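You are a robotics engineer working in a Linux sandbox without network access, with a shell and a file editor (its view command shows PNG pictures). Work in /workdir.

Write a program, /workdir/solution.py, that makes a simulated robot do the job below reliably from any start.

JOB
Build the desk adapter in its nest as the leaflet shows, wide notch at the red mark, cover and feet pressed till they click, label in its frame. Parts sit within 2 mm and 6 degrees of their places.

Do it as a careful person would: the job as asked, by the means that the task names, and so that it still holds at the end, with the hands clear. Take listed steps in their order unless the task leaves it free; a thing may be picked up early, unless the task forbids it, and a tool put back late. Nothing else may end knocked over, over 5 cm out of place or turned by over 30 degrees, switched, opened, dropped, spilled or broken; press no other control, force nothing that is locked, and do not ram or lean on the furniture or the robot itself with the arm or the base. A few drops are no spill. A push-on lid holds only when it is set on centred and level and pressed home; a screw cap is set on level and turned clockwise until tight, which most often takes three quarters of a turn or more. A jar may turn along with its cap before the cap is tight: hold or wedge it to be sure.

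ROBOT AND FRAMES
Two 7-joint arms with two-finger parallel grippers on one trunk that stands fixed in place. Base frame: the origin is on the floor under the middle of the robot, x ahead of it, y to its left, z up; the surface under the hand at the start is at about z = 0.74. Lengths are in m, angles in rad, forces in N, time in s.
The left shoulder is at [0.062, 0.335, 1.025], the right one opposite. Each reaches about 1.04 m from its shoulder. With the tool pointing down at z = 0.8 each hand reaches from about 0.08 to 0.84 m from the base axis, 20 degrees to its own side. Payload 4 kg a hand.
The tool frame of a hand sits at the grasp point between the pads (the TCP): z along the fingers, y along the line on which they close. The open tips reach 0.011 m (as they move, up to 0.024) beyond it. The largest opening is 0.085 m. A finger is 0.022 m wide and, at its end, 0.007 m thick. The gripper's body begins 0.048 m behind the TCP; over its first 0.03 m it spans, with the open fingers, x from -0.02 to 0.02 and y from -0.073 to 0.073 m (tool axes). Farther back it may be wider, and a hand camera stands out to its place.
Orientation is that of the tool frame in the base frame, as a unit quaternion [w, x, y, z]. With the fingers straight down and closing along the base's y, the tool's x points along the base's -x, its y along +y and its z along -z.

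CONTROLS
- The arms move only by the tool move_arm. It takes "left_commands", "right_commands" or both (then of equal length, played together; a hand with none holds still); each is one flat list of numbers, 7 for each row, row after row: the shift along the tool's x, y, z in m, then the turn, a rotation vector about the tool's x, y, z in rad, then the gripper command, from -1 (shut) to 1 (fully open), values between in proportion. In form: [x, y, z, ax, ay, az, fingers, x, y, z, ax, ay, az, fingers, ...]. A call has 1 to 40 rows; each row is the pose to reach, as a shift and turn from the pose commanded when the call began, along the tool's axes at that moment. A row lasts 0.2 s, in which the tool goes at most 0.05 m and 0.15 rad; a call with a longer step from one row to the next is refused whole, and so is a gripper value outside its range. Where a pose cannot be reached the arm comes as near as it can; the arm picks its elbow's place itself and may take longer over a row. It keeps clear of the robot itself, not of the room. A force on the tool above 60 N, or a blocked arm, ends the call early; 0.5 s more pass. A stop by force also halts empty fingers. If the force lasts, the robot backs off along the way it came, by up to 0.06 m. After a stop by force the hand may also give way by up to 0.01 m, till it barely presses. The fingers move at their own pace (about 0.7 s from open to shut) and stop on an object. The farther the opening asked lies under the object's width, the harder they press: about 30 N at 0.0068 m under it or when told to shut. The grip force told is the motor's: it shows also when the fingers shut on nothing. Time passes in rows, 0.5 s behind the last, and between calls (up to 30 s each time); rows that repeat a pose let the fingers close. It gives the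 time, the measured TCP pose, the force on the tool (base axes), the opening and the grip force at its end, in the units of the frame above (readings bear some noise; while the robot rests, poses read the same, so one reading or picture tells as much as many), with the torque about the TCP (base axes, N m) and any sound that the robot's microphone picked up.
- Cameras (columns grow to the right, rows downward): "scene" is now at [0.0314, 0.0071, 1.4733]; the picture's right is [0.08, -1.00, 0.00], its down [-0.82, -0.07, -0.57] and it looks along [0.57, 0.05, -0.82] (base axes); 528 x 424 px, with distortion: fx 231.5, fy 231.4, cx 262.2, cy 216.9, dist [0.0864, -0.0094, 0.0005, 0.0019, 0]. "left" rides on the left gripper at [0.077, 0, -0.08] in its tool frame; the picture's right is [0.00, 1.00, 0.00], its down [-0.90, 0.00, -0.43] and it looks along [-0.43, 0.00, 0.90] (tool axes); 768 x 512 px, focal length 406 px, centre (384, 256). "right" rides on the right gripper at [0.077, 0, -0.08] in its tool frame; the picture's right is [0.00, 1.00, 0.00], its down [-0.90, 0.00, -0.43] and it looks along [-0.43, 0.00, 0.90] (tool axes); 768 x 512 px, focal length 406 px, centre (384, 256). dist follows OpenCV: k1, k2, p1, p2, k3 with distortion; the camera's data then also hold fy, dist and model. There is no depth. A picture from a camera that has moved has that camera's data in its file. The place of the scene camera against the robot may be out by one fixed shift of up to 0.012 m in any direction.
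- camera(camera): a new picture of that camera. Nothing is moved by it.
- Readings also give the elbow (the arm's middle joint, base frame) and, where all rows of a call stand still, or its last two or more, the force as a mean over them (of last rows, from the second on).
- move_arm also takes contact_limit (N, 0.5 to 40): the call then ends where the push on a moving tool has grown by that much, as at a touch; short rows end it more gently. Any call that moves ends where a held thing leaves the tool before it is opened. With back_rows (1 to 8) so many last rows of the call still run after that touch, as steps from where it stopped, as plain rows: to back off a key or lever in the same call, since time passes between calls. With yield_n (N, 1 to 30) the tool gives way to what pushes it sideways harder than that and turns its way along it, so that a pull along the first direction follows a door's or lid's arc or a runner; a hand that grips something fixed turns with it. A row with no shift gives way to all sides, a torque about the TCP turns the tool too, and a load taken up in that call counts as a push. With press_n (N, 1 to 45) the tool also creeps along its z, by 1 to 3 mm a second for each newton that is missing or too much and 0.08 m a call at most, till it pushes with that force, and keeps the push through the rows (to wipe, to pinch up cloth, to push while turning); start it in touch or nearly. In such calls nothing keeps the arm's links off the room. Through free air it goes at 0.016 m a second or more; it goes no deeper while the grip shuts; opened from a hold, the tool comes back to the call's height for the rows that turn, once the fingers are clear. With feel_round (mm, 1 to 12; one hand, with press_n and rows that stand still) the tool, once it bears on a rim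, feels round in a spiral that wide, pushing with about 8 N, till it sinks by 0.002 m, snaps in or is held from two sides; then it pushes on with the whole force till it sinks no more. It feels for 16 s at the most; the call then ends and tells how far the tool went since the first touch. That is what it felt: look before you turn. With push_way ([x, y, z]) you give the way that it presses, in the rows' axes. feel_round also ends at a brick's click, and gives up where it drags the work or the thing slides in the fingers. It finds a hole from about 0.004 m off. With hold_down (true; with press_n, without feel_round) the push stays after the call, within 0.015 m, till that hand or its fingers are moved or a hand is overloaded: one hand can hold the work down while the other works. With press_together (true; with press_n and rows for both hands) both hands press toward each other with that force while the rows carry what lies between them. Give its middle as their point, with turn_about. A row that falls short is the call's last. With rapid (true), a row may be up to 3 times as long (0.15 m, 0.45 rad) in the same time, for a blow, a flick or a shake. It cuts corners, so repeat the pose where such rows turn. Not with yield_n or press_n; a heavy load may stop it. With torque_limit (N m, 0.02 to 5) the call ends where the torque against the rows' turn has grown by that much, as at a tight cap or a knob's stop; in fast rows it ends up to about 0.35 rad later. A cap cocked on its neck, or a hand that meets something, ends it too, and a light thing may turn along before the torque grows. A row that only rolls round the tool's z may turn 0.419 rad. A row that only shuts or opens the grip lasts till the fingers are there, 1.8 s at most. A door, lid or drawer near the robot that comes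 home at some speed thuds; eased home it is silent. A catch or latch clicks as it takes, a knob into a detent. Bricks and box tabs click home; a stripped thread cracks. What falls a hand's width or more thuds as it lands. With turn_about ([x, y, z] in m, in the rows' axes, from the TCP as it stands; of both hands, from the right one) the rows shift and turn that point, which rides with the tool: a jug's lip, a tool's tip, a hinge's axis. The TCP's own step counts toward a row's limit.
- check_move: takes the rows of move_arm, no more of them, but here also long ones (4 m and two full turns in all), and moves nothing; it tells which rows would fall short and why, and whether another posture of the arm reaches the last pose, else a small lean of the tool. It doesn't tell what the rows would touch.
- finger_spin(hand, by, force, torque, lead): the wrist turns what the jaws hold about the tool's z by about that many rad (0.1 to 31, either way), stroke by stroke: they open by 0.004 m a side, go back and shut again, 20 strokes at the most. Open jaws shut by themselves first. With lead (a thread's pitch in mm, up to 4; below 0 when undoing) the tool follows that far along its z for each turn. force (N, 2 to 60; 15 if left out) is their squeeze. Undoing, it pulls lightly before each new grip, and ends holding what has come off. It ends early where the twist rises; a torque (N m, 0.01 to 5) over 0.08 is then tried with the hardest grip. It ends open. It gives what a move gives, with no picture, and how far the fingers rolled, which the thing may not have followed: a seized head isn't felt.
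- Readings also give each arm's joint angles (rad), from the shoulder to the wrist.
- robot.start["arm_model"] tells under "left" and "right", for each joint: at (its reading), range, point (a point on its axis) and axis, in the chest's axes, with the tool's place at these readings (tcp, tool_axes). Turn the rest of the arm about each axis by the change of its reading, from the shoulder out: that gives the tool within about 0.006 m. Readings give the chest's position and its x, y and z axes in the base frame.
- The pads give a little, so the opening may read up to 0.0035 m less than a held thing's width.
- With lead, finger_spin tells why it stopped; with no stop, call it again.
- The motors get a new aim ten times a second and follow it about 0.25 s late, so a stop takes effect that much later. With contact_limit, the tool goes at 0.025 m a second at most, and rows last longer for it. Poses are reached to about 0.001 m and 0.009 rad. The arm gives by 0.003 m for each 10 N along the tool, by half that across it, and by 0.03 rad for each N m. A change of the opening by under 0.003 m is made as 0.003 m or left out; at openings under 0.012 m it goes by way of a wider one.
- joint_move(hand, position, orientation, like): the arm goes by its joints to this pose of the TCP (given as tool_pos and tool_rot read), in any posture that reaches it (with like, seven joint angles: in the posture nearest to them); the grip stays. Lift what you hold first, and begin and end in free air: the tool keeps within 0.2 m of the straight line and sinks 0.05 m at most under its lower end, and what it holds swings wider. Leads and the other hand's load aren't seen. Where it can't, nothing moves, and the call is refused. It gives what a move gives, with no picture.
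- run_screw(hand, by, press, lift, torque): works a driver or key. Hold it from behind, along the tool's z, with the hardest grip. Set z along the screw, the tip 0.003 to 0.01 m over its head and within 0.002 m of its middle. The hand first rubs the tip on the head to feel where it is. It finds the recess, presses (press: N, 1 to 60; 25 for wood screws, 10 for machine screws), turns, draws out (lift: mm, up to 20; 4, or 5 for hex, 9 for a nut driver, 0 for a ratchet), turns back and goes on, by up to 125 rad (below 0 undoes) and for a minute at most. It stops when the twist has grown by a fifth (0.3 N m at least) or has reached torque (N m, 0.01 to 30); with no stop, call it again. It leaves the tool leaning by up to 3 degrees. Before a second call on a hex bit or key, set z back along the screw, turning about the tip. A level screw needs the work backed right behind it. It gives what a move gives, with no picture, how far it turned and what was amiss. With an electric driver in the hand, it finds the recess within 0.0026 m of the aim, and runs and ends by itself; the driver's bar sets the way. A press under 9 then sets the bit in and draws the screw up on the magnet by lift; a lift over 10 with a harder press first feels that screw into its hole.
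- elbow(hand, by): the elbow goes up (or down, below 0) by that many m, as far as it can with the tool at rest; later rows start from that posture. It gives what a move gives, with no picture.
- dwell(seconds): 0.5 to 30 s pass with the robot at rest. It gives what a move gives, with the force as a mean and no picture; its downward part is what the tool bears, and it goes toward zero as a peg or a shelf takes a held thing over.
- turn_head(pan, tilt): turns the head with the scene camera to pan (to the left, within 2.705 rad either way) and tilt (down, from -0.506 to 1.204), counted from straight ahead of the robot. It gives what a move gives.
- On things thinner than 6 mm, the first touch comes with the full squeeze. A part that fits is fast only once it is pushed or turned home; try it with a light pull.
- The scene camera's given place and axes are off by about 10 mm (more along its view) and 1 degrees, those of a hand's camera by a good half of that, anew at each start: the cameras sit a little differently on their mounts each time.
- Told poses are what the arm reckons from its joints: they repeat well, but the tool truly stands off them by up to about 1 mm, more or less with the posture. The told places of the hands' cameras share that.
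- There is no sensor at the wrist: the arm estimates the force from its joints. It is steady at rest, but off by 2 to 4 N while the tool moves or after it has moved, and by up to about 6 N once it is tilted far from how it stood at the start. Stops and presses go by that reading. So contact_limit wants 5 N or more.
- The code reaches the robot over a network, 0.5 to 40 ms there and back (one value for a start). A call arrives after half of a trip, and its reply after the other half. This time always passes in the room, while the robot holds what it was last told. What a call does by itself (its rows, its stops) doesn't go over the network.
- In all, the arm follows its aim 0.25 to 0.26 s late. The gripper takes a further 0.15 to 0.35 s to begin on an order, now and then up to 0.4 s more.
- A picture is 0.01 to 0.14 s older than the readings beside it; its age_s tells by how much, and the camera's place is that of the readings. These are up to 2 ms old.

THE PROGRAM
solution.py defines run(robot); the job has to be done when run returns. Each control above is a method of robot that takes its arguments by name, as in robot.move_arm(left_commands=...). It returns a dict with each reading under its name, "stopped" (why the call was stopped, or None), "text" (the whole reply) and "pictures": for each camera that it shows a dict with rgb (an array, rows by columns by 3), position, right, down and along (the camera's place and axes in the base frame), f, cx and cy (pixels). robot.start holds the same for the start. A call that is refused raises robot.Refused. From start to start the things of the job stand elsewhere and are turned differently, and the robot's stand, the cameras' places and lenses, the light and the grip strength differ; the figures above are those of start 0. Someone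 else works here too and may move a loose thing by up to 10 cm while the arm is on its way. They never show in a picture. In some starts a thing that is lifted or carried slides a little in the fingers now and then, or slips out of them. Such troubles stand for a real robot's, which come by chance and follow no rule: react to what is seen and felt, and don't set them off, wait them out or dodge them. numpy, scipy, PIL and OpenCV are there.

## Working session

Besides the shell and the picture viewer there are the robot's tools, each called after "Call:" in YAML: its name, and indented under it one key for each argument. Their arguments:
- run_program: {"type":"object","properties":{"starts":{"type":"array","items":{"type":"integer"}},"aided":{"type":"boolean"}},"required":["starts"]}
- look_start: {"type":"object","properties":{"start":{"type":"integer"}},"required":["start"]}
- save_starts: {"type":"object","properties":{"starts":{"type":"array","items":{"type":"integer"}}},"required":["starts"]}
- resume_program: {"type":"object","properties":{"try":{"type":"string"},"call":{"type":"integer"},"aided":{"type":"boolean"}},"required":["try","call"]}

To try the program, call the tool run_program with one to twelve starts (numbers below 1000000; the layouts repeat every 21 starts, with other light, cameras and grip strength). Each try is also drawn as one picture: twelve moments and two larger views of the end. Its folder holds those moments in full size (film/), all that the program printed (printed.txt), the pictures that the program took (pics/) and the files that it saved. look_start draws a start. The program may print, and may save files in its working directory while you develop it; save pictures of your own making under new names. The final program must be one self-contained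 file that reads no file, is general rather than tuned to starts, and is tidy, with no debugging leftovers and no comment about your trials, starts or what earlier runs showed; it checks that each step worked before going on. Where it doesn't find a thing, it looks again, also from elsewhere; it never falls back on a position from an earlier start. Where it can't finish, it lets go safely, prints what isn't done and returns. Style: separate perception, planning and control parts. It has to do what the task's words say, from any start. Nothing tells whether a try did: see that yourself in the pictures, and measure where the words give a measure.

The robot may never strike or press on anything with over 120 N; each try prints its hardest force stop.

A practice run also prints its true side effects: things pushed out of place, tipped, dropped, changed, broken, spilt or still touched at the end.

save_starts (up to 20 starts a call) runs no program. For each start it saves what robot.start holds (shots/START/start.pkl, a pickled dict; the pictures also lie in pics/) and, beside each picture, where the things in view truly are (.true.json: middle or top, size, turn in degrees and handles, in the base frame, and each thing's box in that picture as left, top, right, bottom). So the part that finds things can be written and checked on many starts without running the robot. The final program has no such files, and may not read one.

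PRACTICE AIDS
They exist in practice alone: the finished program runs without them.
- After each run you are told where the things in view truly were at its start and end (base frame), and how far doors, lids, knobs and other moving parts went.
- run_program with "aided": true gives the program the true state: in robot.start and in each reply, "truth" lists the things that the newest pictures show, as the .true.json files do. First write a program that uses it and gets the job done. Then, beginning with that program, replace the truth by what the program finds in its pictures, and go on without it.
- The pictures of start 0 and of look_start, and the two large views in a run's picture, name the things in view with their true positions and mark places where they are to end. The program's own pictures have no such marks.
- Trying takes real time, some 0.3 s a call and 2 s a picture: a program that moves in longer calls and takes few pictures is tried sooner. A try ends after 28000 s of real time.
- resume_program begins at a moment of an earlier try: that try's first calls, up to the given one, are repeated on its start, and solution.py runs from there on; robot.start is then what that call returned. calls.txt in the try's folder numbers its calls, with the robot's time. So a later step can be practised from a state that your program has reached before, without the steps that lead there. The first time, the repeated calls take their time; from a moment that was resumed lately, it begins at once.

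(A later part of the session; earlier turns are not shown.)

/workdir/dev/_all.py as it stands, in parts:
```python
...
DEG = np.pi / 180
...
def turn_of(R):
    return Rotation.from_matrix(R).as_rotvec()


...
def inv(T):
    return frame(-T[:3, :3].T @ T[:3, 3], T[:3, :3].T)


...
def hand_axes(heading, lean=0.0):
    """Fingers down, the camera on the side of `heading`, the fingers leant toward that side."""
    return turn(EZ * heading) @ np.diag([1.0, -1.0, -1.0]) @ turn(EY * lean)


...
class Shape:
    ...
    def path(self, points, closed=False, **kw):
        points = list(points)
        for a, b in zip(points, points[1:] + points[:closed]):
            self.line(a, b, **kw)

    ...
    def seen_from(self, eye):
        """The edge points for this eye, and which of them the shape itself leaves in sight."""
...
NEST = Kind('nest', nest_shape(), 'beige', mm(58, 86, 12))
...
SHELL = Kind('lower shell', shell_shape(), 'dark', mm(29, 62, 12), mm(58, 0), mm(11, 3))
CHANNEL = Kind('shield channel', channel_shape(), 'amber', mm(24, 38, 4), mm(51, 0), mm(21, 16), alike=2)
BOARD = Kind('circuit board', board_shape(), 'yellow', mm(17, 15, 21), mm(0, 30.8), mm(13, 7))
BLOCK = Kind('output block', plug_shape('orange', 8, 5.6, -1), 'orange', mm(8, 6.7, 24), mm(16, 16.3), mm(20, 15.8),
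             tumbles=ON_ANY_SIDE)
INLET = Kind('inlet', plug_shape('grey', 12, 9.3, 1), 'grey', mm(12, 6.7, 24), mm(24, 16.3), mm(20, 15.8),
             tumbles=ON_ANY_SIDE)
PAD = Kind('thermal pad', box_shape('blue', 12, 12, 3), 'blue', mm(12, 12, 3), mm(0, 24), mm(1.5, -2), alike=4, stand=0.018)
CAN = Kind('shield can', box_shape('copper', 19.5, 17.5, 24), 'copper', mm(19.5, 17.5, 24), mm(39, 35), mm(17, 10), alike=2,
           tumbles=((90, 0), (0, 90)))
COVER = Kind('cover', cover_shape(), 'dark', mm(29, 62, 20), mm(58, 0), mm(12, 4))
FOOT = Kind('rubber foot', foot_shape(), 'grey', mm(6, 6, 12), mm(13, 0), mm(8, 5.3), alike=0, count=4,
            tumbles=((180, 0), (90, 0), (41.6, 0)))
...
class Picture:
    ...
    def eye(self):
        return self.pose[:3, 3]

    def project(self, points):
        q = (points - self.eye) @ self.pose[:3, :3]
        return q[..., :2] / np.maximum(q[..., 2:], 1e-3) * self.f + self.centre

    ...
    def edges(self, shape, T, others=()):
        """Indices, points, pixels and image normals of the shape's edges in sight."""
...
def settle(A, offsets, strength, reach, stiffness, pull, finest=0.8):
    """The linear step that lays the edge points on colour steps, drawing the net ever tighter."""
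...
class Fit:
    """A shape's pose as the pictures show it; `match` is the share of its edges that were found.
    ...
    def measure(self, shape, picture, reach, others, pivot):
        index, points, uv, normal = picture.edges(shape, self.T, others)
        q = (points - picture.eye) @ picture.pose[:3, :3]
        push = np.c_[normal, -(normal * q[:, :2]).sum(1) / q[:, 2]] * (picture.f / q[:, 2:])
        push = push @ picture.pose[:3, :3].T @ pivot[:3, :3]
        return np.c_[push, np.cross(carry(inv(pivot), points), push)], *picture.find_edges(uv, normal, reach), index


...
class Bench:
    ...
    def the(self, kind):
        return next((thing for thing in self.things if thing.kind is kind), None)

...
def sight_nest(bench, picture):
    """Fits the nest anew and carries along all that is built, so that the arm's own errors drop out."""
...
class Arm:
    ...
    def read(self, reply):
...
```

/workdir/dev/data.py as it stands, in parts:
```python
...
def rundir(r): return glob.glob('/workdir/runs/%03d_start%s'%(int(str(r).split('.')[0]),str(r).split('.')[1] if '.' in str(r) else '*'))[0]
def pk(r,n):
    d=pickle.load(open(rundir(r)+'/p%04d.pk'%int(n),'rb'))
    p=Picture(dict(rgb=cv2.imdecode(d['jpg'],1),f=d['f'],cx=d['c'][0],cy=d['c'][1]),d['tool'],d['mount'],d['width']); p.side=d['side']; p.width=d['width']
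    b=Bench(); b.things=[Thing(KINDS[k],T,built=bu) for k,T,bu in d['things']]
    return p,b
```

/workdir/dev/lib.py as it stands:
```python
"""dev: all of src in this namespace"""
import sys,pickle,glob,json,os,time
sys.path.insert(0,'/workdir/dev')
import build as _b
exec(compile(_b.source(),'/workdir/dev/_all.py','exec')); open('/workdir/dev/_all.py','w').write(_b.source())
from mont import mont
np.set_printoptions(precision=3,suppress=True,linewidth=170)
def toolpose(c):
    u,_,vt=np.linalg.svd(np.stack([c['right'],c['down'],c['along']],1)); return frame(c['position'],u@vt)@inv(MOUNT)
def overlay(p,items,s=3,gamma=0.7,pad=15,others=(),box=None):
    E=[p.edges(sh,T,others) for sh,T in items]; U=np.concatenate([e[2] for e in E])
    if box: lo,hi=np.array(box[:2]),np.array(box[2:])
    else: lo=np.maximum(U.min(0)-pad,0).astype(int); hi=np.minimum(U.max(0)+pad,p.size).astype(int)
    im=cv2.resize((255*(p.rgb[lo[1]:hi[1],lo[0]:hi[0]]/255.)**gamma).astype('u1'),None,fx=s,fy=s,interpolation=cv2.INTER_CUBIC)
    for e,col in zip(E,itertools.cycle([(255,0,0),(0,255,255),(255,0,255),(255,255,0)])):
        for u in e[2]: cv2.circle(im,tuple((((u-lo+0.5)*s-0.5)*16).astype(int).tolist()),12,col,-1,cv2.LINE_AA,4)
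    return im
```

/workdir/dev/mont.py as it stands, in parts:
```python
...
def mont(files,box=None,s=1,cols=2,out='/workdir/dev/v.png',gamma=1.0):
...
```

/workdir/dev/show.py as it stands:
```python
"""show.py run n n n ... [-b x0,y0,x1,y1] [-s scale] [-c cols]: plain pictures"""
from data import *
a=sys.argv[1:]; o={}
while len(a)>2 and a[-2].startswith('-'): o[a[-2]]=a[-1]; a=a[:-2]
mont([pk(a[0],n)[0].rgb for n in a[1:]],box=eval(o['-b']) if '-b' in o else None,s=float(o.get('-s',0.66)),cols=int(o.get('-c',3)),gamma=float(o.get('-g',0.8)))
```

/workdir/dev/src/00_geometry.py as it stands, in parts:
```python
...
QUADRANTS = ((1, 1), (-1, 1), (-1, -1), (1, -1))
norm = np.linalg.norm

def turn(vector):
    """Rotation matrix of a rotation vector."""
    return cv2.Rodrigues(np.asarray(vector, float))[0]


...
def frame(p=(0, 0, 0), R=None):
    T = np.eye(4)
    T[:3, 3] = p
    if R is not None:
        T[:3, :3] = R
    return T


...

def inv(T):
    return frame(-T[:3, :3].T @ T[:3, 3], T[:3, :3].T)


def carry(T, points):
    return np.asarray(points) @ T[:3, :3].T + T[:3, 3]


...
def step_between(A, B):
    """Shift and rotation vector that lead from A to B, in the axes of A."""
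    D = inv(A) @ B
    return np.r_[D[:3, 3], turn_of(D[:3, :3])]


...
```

View /workdir/dev/v.png

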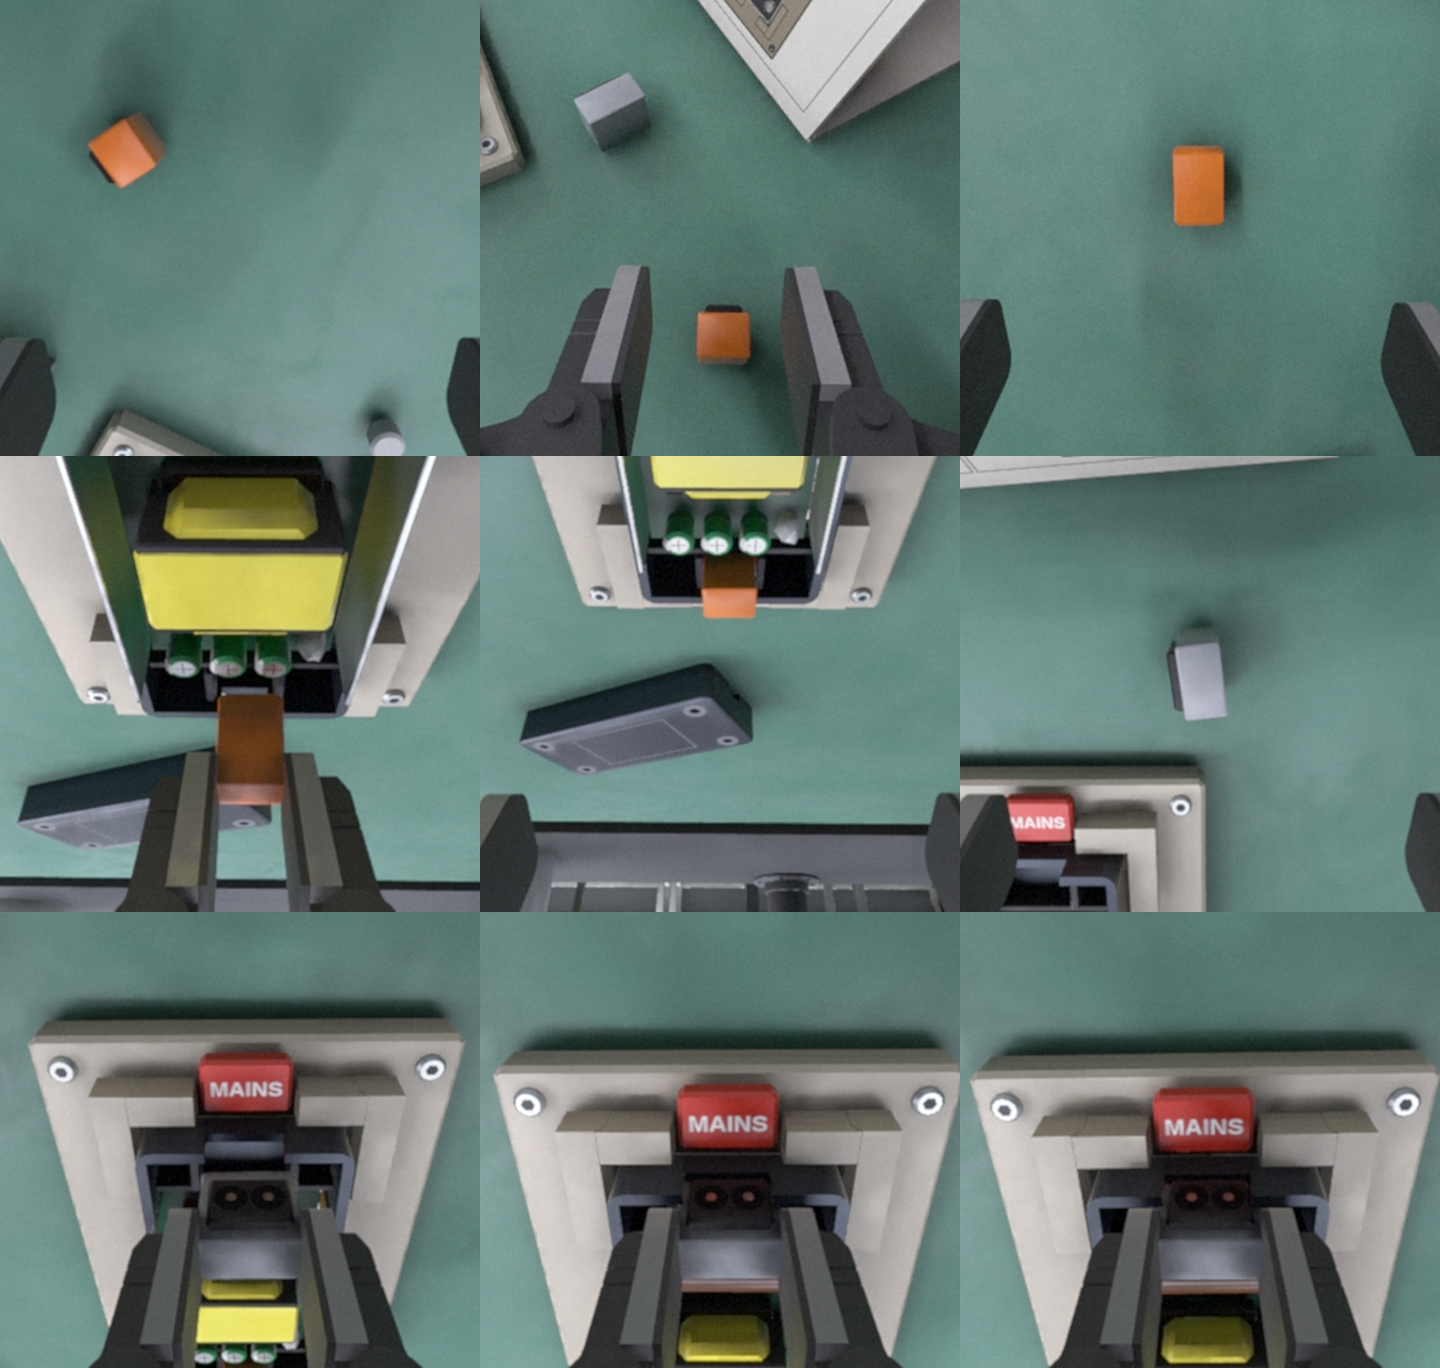

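```bash
cd /workdir/dev; python show.py 15.1 131 149 154 171 176 196 206 218 224 -s 0.68; grep -E '^ ?(2[0-3][0-9]| 2[0-3][0-9]).*nest' ../runs/015_start1/log.txt | cut -c1-120
```

```text
 206   337  nest True [-0.22  0.22  0.17  0.01 -0.03 -0.01] [660.25 -14.41 739.82]
 218   356  nest True [-0.63 -0.18  0.68  0.02  0.09 -0.13] [660.08 -13.77 740.5 ]
 220   358  nest True [-0.04  0.48  1.05 -0.   -0.03  0.01] [660.56 -13.74 741.57]
 222   359  nest True [ 0.   -0.46 -0.49 -0.07 -0.    0.01] [660.1  -13.74 741.07]
 224   361  nest True [ 0.15 -0.11 -0.06  0.03 -0.02 -0.02] [659.99 -13.89 741.  ]
 226   378  nest True [-0.06  0.02 -0.   -0.02  0.    0.01] [660.01 -13.83 741.  ]
 228   380  nest True [-0.82 -0.8   0.5  -0.1  -0.03  0.04] [659.17 -12.89 741.58]
 230   381  nest True [ 0.76  0.79 -0.42  0.04 -0.01 -0.01] [660.04 -13.89 741.01]
 232   384  nest True [ 0.11 -0.25 -0.08  0.11 -0.01  0.  ] [659.7  -14.12 740.87]
```

View /workdir/dev/v.png

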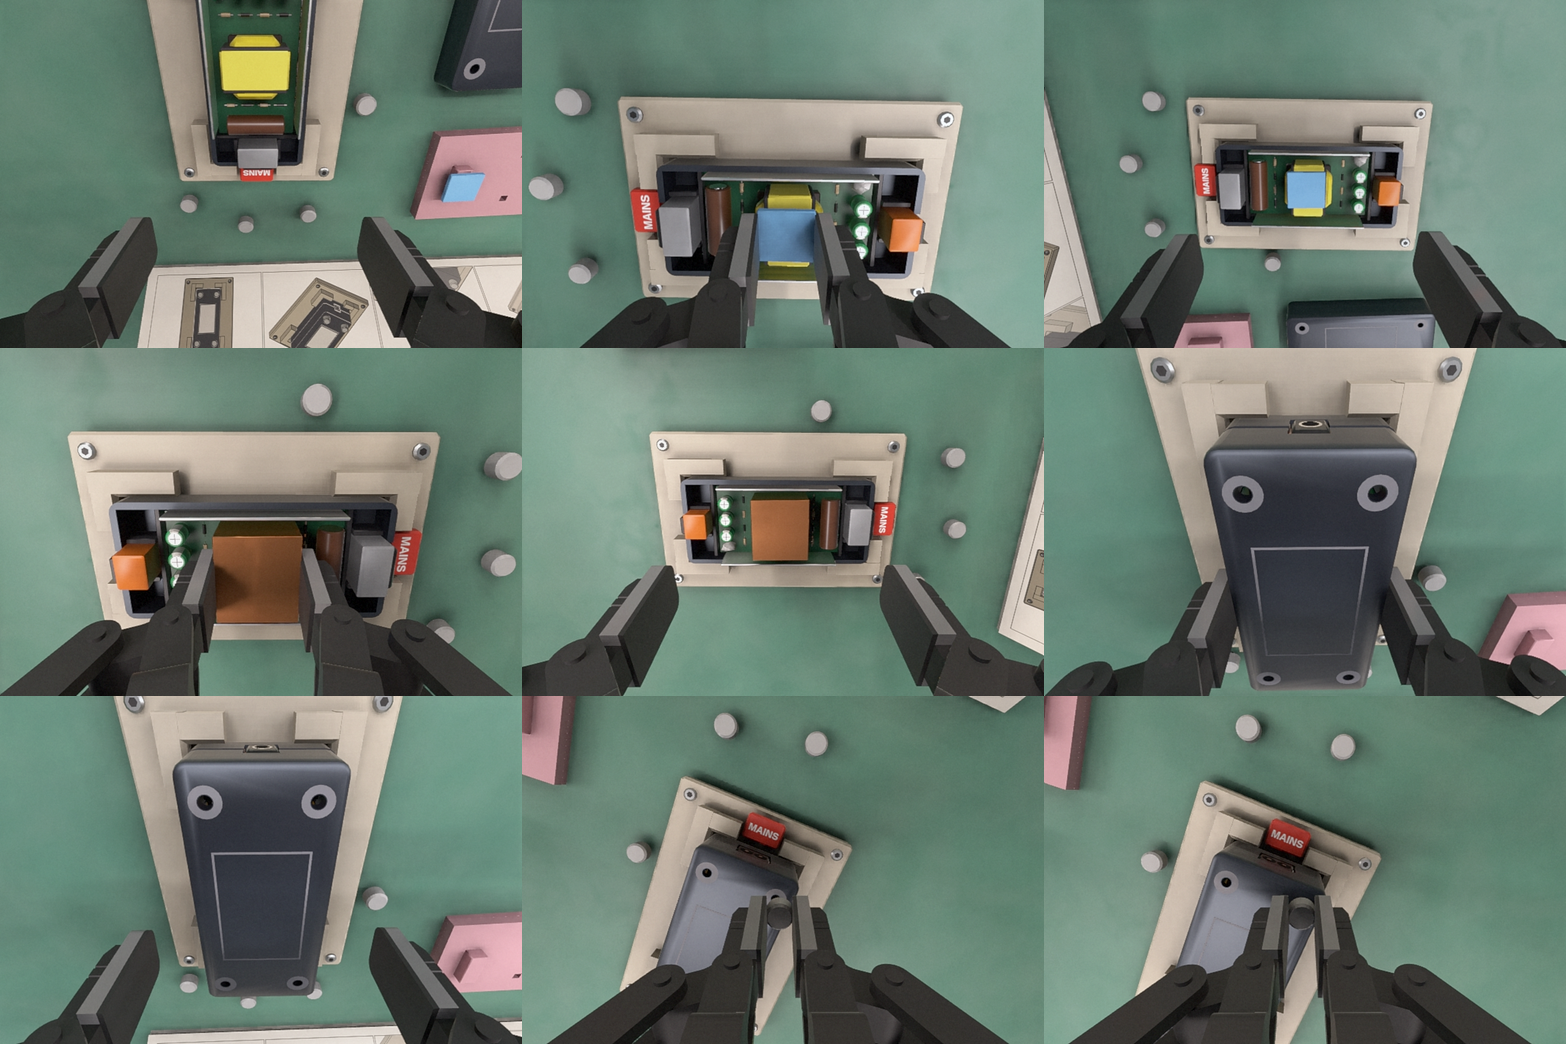

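```bash
cd /workdir/dev; sed -n '216,236p' ../runs/015_start1/calls.txt | cut -c1-260; python - <<'E'
from data import *
for n in (218,220,222,224,226,228,230,232):
    p,b=pk('15.1',n); f=[t for t in b.things if t.kind is FOOT and t.T[2,3]>0.76][0]
    print(n,p.tool[:3,3]*1e3,turn_of(p.tool[:3,:3]@hand_axes(0).T)/DEG,f.T[:3,3]*1e3,(inv(p.tool)@f.T)[:3,3]*1e3,b.the(COVER).T[:3,3]*1e3)
E
python show.py 15.1 222 224 226 228 230 232 -b 234,150,534,400 -s 1.7
```

```text
216 354.7 s move_arm
217 356.3 s move_arm
218 356.3 s camera
219 357.7 s move_arm
220 357.8 s camera
221 359.0 s move_arm
222 359.0 s camera
223 360.6 s move_arm
224 360.6 s camera
225 377.9 s move_arm
226 377.9 s camera
227 379.6 s move_arm
228 379.6 s camera
229 381.3 s move_arm
230 381.3 s camera
231 384.1 s move_arm
232 384.1 s camera
233 385.8 s move_arm
234 385.8 s camera
235 387.5 s move_arm
236 389.2 s move_arm
218 [707.986 -35.535 836.282] [ 1.72  -7.847 22.464] [710.708 -34.083 804.753] [-1.336 -0.213 31.65 ] [661.443 -14.268 769.689]
220 [706.441 -34.426 828.281] [  1.918 -11.193  22.492] [710.478 -34.359 804.585] [-0.955  1.36  23.98 ] [661.254 -13.689 770.24 ]
222 [706.294 -33.763 823.94 ] [  2.076 -10.423  22.515] [710.847 -32.597 796.855] [-0.39   0.669 27.479] [661.728 -13.65  771.034]
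224 [706.784 -34.075 823.849] [  2.036 -10.422  22.473] [710.196 -31.994 792.585] [-1.842 -0.636 31.458] [661.283 -13.675 769.999]
226 [704.31  -36.335 819.633] [  2.873 -11.349  23.557] [710.739 -32.319 792.672] [ 1.917 -0.869 27.926] [661.117 -13.865 768.893]
228 [703.419 -33.806 823.438] [ 1.772 -9.906 21.745] [708.405 -34.183 789.411] [-1.49   2.123 34.295] [661.075 -13.886 766.922]
230 [703.466 -34.144 819.186] [  2.156 -12.836  21.488] [707.108 -32.377 793.627] [-1.787 -0.431 25.812] [660.146 -13.073 763.971]
232 [703.527 -34.44  818.404] [  2.745 -13.324  21.064] [708.656 -32.258 789.899] [-1.25  -0.058 29.017] [660.787 -14.236 757.725]
```

View /workdir/dev/v.png

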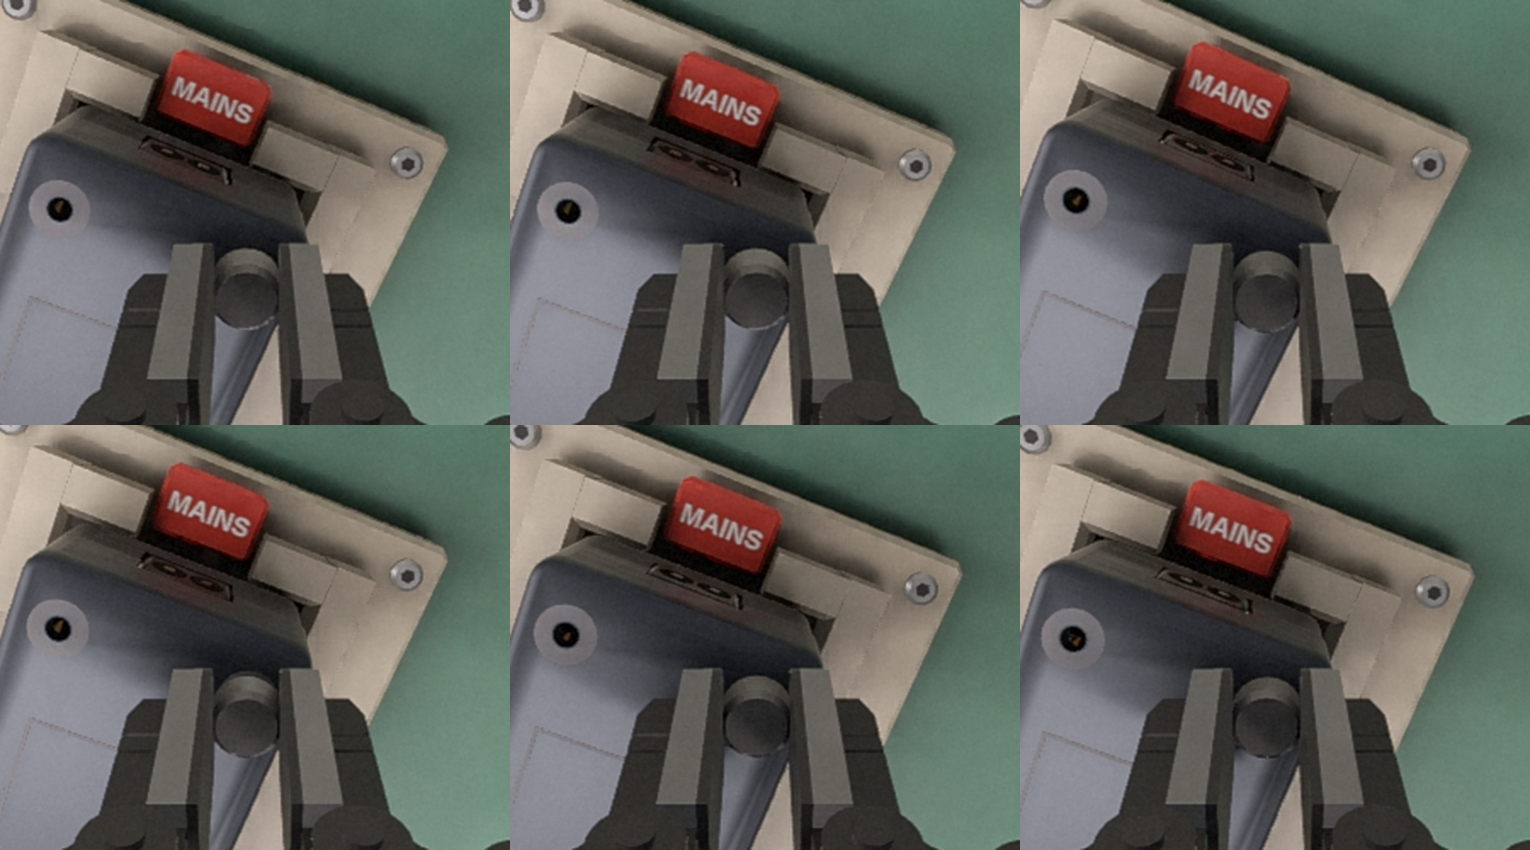

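```bash
cd /workdir/dev; python - <<'E'
s=open('src/00_geometry.py').read()
s=s.replace('''def inv(T):
    return frame(-T[:3, :3].T @ T[:3, 3], T[:3, :3].T)


''','').replace("norm = np.linalg.norm","norm, inv = np.linalg.norm, np.linalg.inv")
open('src/00_geometry.py','w').write(s)
E
cat > cal.py <<'E'
from data import *
def ortho(T):
    u,_,vt=np.linalg.svd(T[:3,:3]); return frame(T[:3,3],u@vt)
def nestpics(run,ns):
    """pictures moved into the nest's frame, with screens in that frame"""
    out=[]
    for n in ns:
        p,b=pk(run,n); N=b.the(NEST)
        for t in b.things: t.T=ortho(t.T)
        for _ in range(2): sight_nest(b,p)
        X=inv(N.T); p.pose=X@p.pose; p.tool=X@p.tool
        for t in b.things: t.T=X@t.T
        p.b=b; p.n=n; out.append(p)
    return out
def scr(p,kind): return [(t.kind.shape,t.T,0.0007) for t in p.b.things if not(t.kind is kind) and t.kind is not NEST and norm(t.T[:2,3])<0.1]+[(NEST.shape,np.eye(4),0.0005)]
def pfit(make,par,free,views,iters=(4,3,2,2),slack=(2e-3,2e-3,2e-3,.02,.02,.03),psig=1.0,verbose=True):
    """views: list of groups [T,[(picture,others)],slack]; shared params"""
    par=dict(par); p0=dict(par); G=len(views); K=len(free); T0=[v[0].copy() for v in views]
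    for reach in iters:
        sh=make(**par); shs=[make(**{**par,k:par[k]+1e-3}) for k in free]; rows=[]; owner=[]
        for g,v in enumerate(views):
            T=v[0]; f=Fit.__new__(Fit); f.T=T
            for p,o in v[1]:
                A,off,st,idx=f.measure(sh,p,reach,o,frame(T[:3,3]))
                _,pts,uv,nm=p.edges(sh,T,o); eye=carry(inv(T),p.eye)
                B=np.zeros((len(A),6*G+K)); B[:,6*g:6*g+6]=A
                for j,s2 in enumerate(shs):
                    B[:,6*G+j]=((p.project(carry(T,s2.seen_from(eye)[0][idx]))-uv)*nm).sum(1)/1e-3
                rows.append((B,off,st)); owner+=[g]*len(A)
        A,off,st=(np.concatenate(x) for x in zip(*rows))
        sig=np.r_[np.concatenate([v[2] if len(v)>2 else slack for v in views]),[psig]*K]; S=np.diag(1/sig**2)
        cur=np.r_[np.concatenate([step_between(frame(v[0][:3,3]),v[0]@inv(t0)@frame(v[0][:3,3])) for v,t0 in zip(views,T0)]),[par[k]-p0[k] for k in free]]
        step,H,sh_=settle(A,off,st,reach,S,-S@cur)
        for g,v in enumerate(views):
            pv=frame(v[0][:3,3]); s=step[6*g:6*g+6]; v[0]=pv@frame(s[:3],turn(s[3:]))@inv(pv)@v[0]
        for j,k in enumerate(free): par[k]+=step[6*G+j]
    sd=np.sqrt(np.diag(np.linalg.inv(H)))[6*G:]; owner=np.array(owner)
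    if verbose: print({k:(round(float(par[k]),2),round(float(s),2)) for k,s in zip(free,sd)},'match',np.array([sh_[owner==g].mean() for g in range(G)]).round(2))
    return par
def st(T): return np.r_[T[:3,3]*1e3,turn_of(T[:3,:3])/DEG].round(2)
def nums(run,a,b): return [n for n in sorted(int(os.path.basename(f)[1:5]) for f in glob.glob(rundir(run)+'/p????.pk')) if a<=n<=b]
E
grep -E 'STEP|check' ../runs/015_start1/log.txt | cut -c1-50; cat > t4.py <<'E'
from cal import *
r='15.1'
P=nestpics(r,[n for n in nums(r,35,226) if norm(pk(r,n)[0].tool[:2,3]-[0.66,-0.015])<0.075])
print([p.n for p in P])
for kind,a,b in ((SHELL,38,176),(CHANNEL,60,176),(BOARD,80,154),(BLOCK,107,176),(INLET,131,176),(PAD,154,169),(CAN,176,194),(COVER,206,226)):
    Q=[p for p in P if a<=p.n<=b]; T=[t for t in Q[1].b.things if t.kind is kind][0].T if len(Q)>1 else None
    if T is None: continue
    v=[[T,[(p,scr(p,kind)) for p in Q]]]; pfit(lambda:kind.shape,{},[],v,iters=(6,4,3,2,2)); print(kind.name,len(Q),st(v[0][0]))
E
python t4.py
```

```text
  14    25 === STEP 0 lower shell
  37    80 check True [-0.51  0.41 -0.35  0.13  0.
  37    80 === STEP 1 shield channel
  60   118 check True [-0.22 -0.52 -1.22  0.07  0.
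  60   118 === STEP 2 circuit board
  83   158 check True [ 1.    0.61  0.15  0.82 -0.
  83   158 === STEP 3 output block
 107   197 check True [-0.81 -0.48  0.54  0.62  2.
 107   197 === STEP 4 inlet
 131   229 check True [-0.39 -0.69 -1.42  1.34 -0.
 131   229 === STEP 5 thermal pad
 154   260 check True [ 1.06  0.53 -1.84  1.05 -0.
 154   260 === STEP 6 shield can
 176   288 check True [-5.16  0.1   0.78  1.01 12.
 176   288 === STEP 7 cover
 206   337 check True [ 0.16 -0.24  1.24 -0.15  0.
 206   337 === STEP 8 rubber foot
    for s in STEPS: job.do(s)
[37, 47, 49, 51, 53, 55, 60, 70, 72, 74, 76, 78, 83, 94, 96, 98, 100, 102, 107, 118, 120, 122, 124, 126, 131, 143, 145, 147, 149, 154, 165, 167, 169, 171, 176, 190, 192, 194, 196, 206, 218, 220, 222, 224, 226]
{} match [0.61]
lower shell 34 [-0.5   0.52 11.79  0.17 -0.18 -0.01]
{} match [0.63]
shield channel 29 [ 0.45  0.   14.89 -0.43 -1.61 -0.05]
{} match [0.52]
circuit board 18 [ 0.28  0.4  18.99 -2.05  0.41  0.13]
{} match [0.74]
output block 17 [ -0.81 -52.7   14.63  -0.4   -0.06  -0.13]
{} match [0.77]
inlet 11 [-1.04 51.12 14.45 -0.08  0.23  0.22]
{} match [0.94]
thermal pad 4 [ 1.49  1.49 38.34  0.45 -0.44  0.78]
{} match [0.94]
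shield can 4 [   0.96    1.2    18.16    2.23   -0.37 -179.31]
{} match [0.55]
cover 6 [-0.28  0.18 30.98 -0.18 -0.07 -0.11]
```

```bash
cd /workdir/dev; python - <<'E'
from data import *
def crop(r,n,kind,half=45,s=4):
    p,b=pk(r,n); t=min([t for t in b.things if t.kind is kind],key=lambda t:norm(t.middle-p.tool[:3,3])); u=p.project(t.middle).astype(int)
    im=p.rgb[max(u[1]-half,0):u[1]+half,max(u[0]-half,0):u[0]+half]; return cv2.resize((255*(im/255.)**0.6).astype('u1'),(380,380),interpolation=cv2.INTER_CUBIC)
mont([crop('15.1',98,BLOCK,65),crop('15.1',122,INLET,65),crop('15.0',137,INLET,65),crop('15.1',149,BLOCK,55),crop('15.1',171,INLET,55),crop('15.1',147,PAD,65),crop('15.1',169,CAN,105),crop('15.1',208,FOOT,28),crop('15.1',212,FOOT,30),crop('15.1',218,FOOT,40),pk('15.1',196)[0].rgb[60:250,300:490].repeat(2,0).repeat(2,1),crop('15.1',131,PAD,70)],cols=4)
E
```

```text
(no output)
```

View /workdir/dev/v.png

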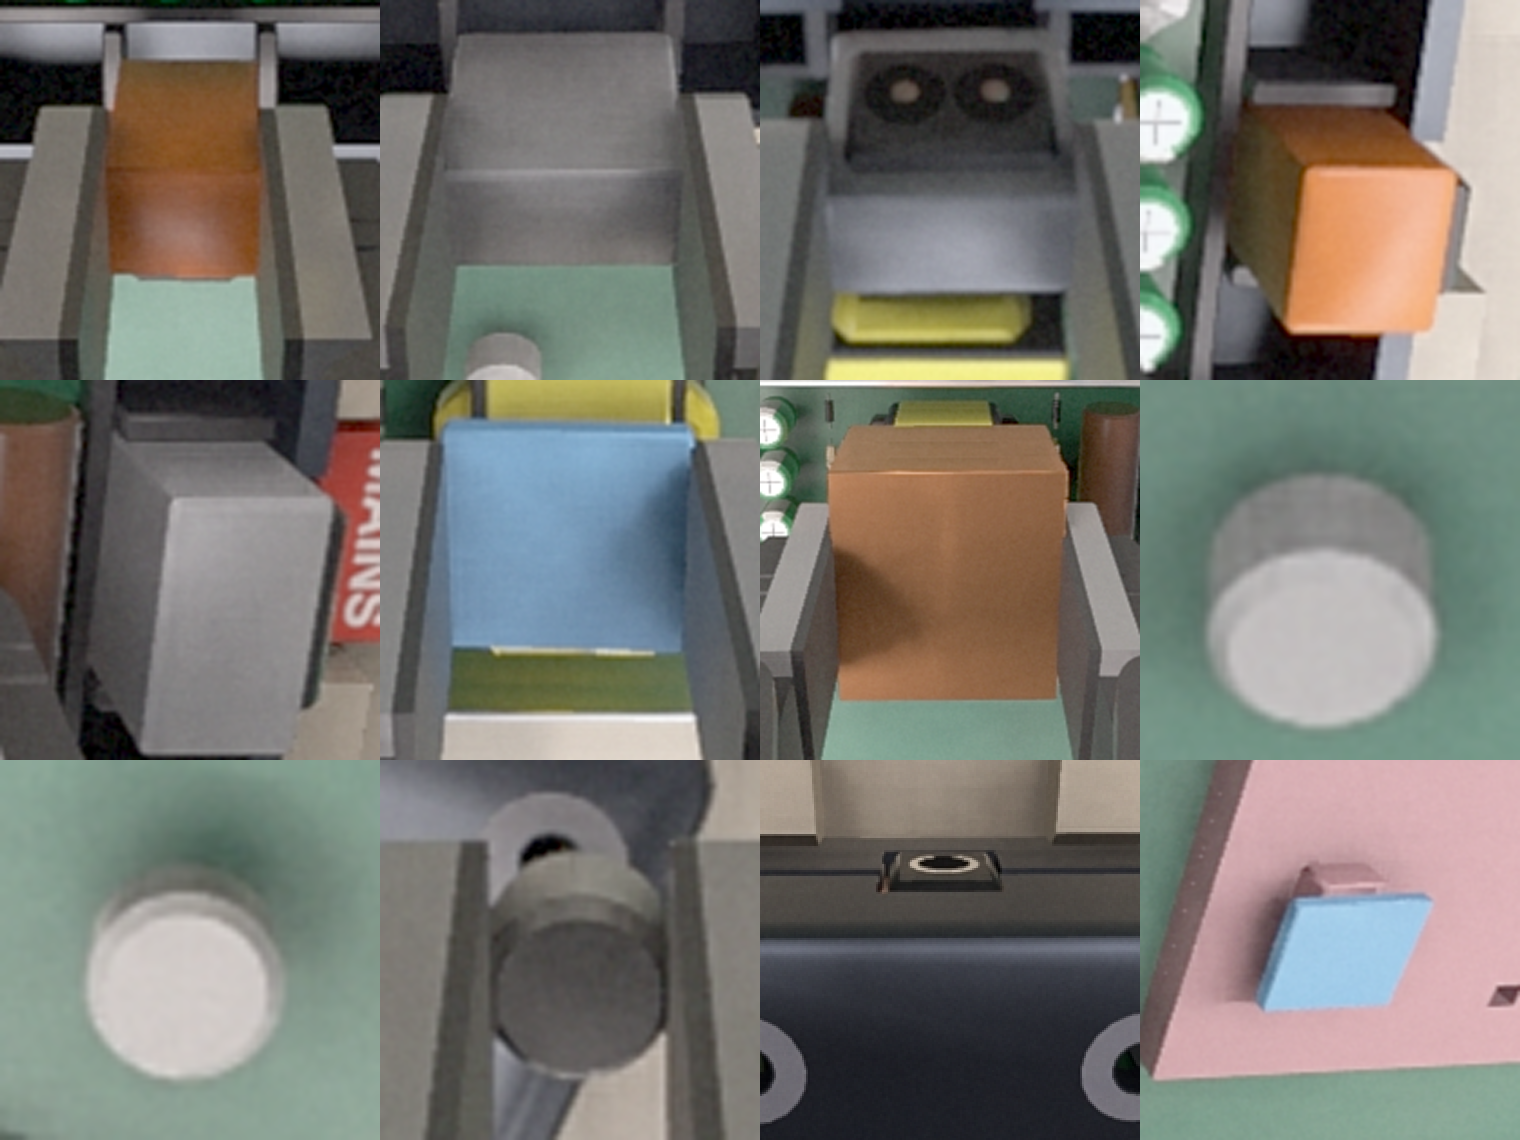

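```bash
cd /workdir/dev; ls; wc -l src/*
```

```text
__pycache__
_all.py
ba0.py
base.py
build.py
cal.py
col.py
data.py
hooks.py
lay.py
layouts.pk
lib.py
m1.py
m_fing.py
m_fit.py
m_nest.py
m_parts.py
maps.py
mont.py
nest_left.pk
nest_right.pk
pfit.py
rect.py
scenes.png
show.py
src
t1.py
t2.py
t3.py
t4.py
t_bench.py
t_find.py
t_plan.py
tab.py
tab.txt
tail.py
v.png
v2.png
v3.png
vis.py
x0.pk
x_label1.py
x_label2.py
  107 src/00_geometry.py
  114 src/10_shape.py
  203 src/11_models.py
   78 src/12_kinds.py
   39 src/13_room.py
  191 src/20_vision.py
  140 src/21_find.py
  121 src/22_bench.py
   57 src/23_close.py
   71 src/40_linkage.py
  180 src/41_grips.py
  100 src/60_arm.py
  177 src/61_hands.py
  105 src/80_job.py
 1683 total
```

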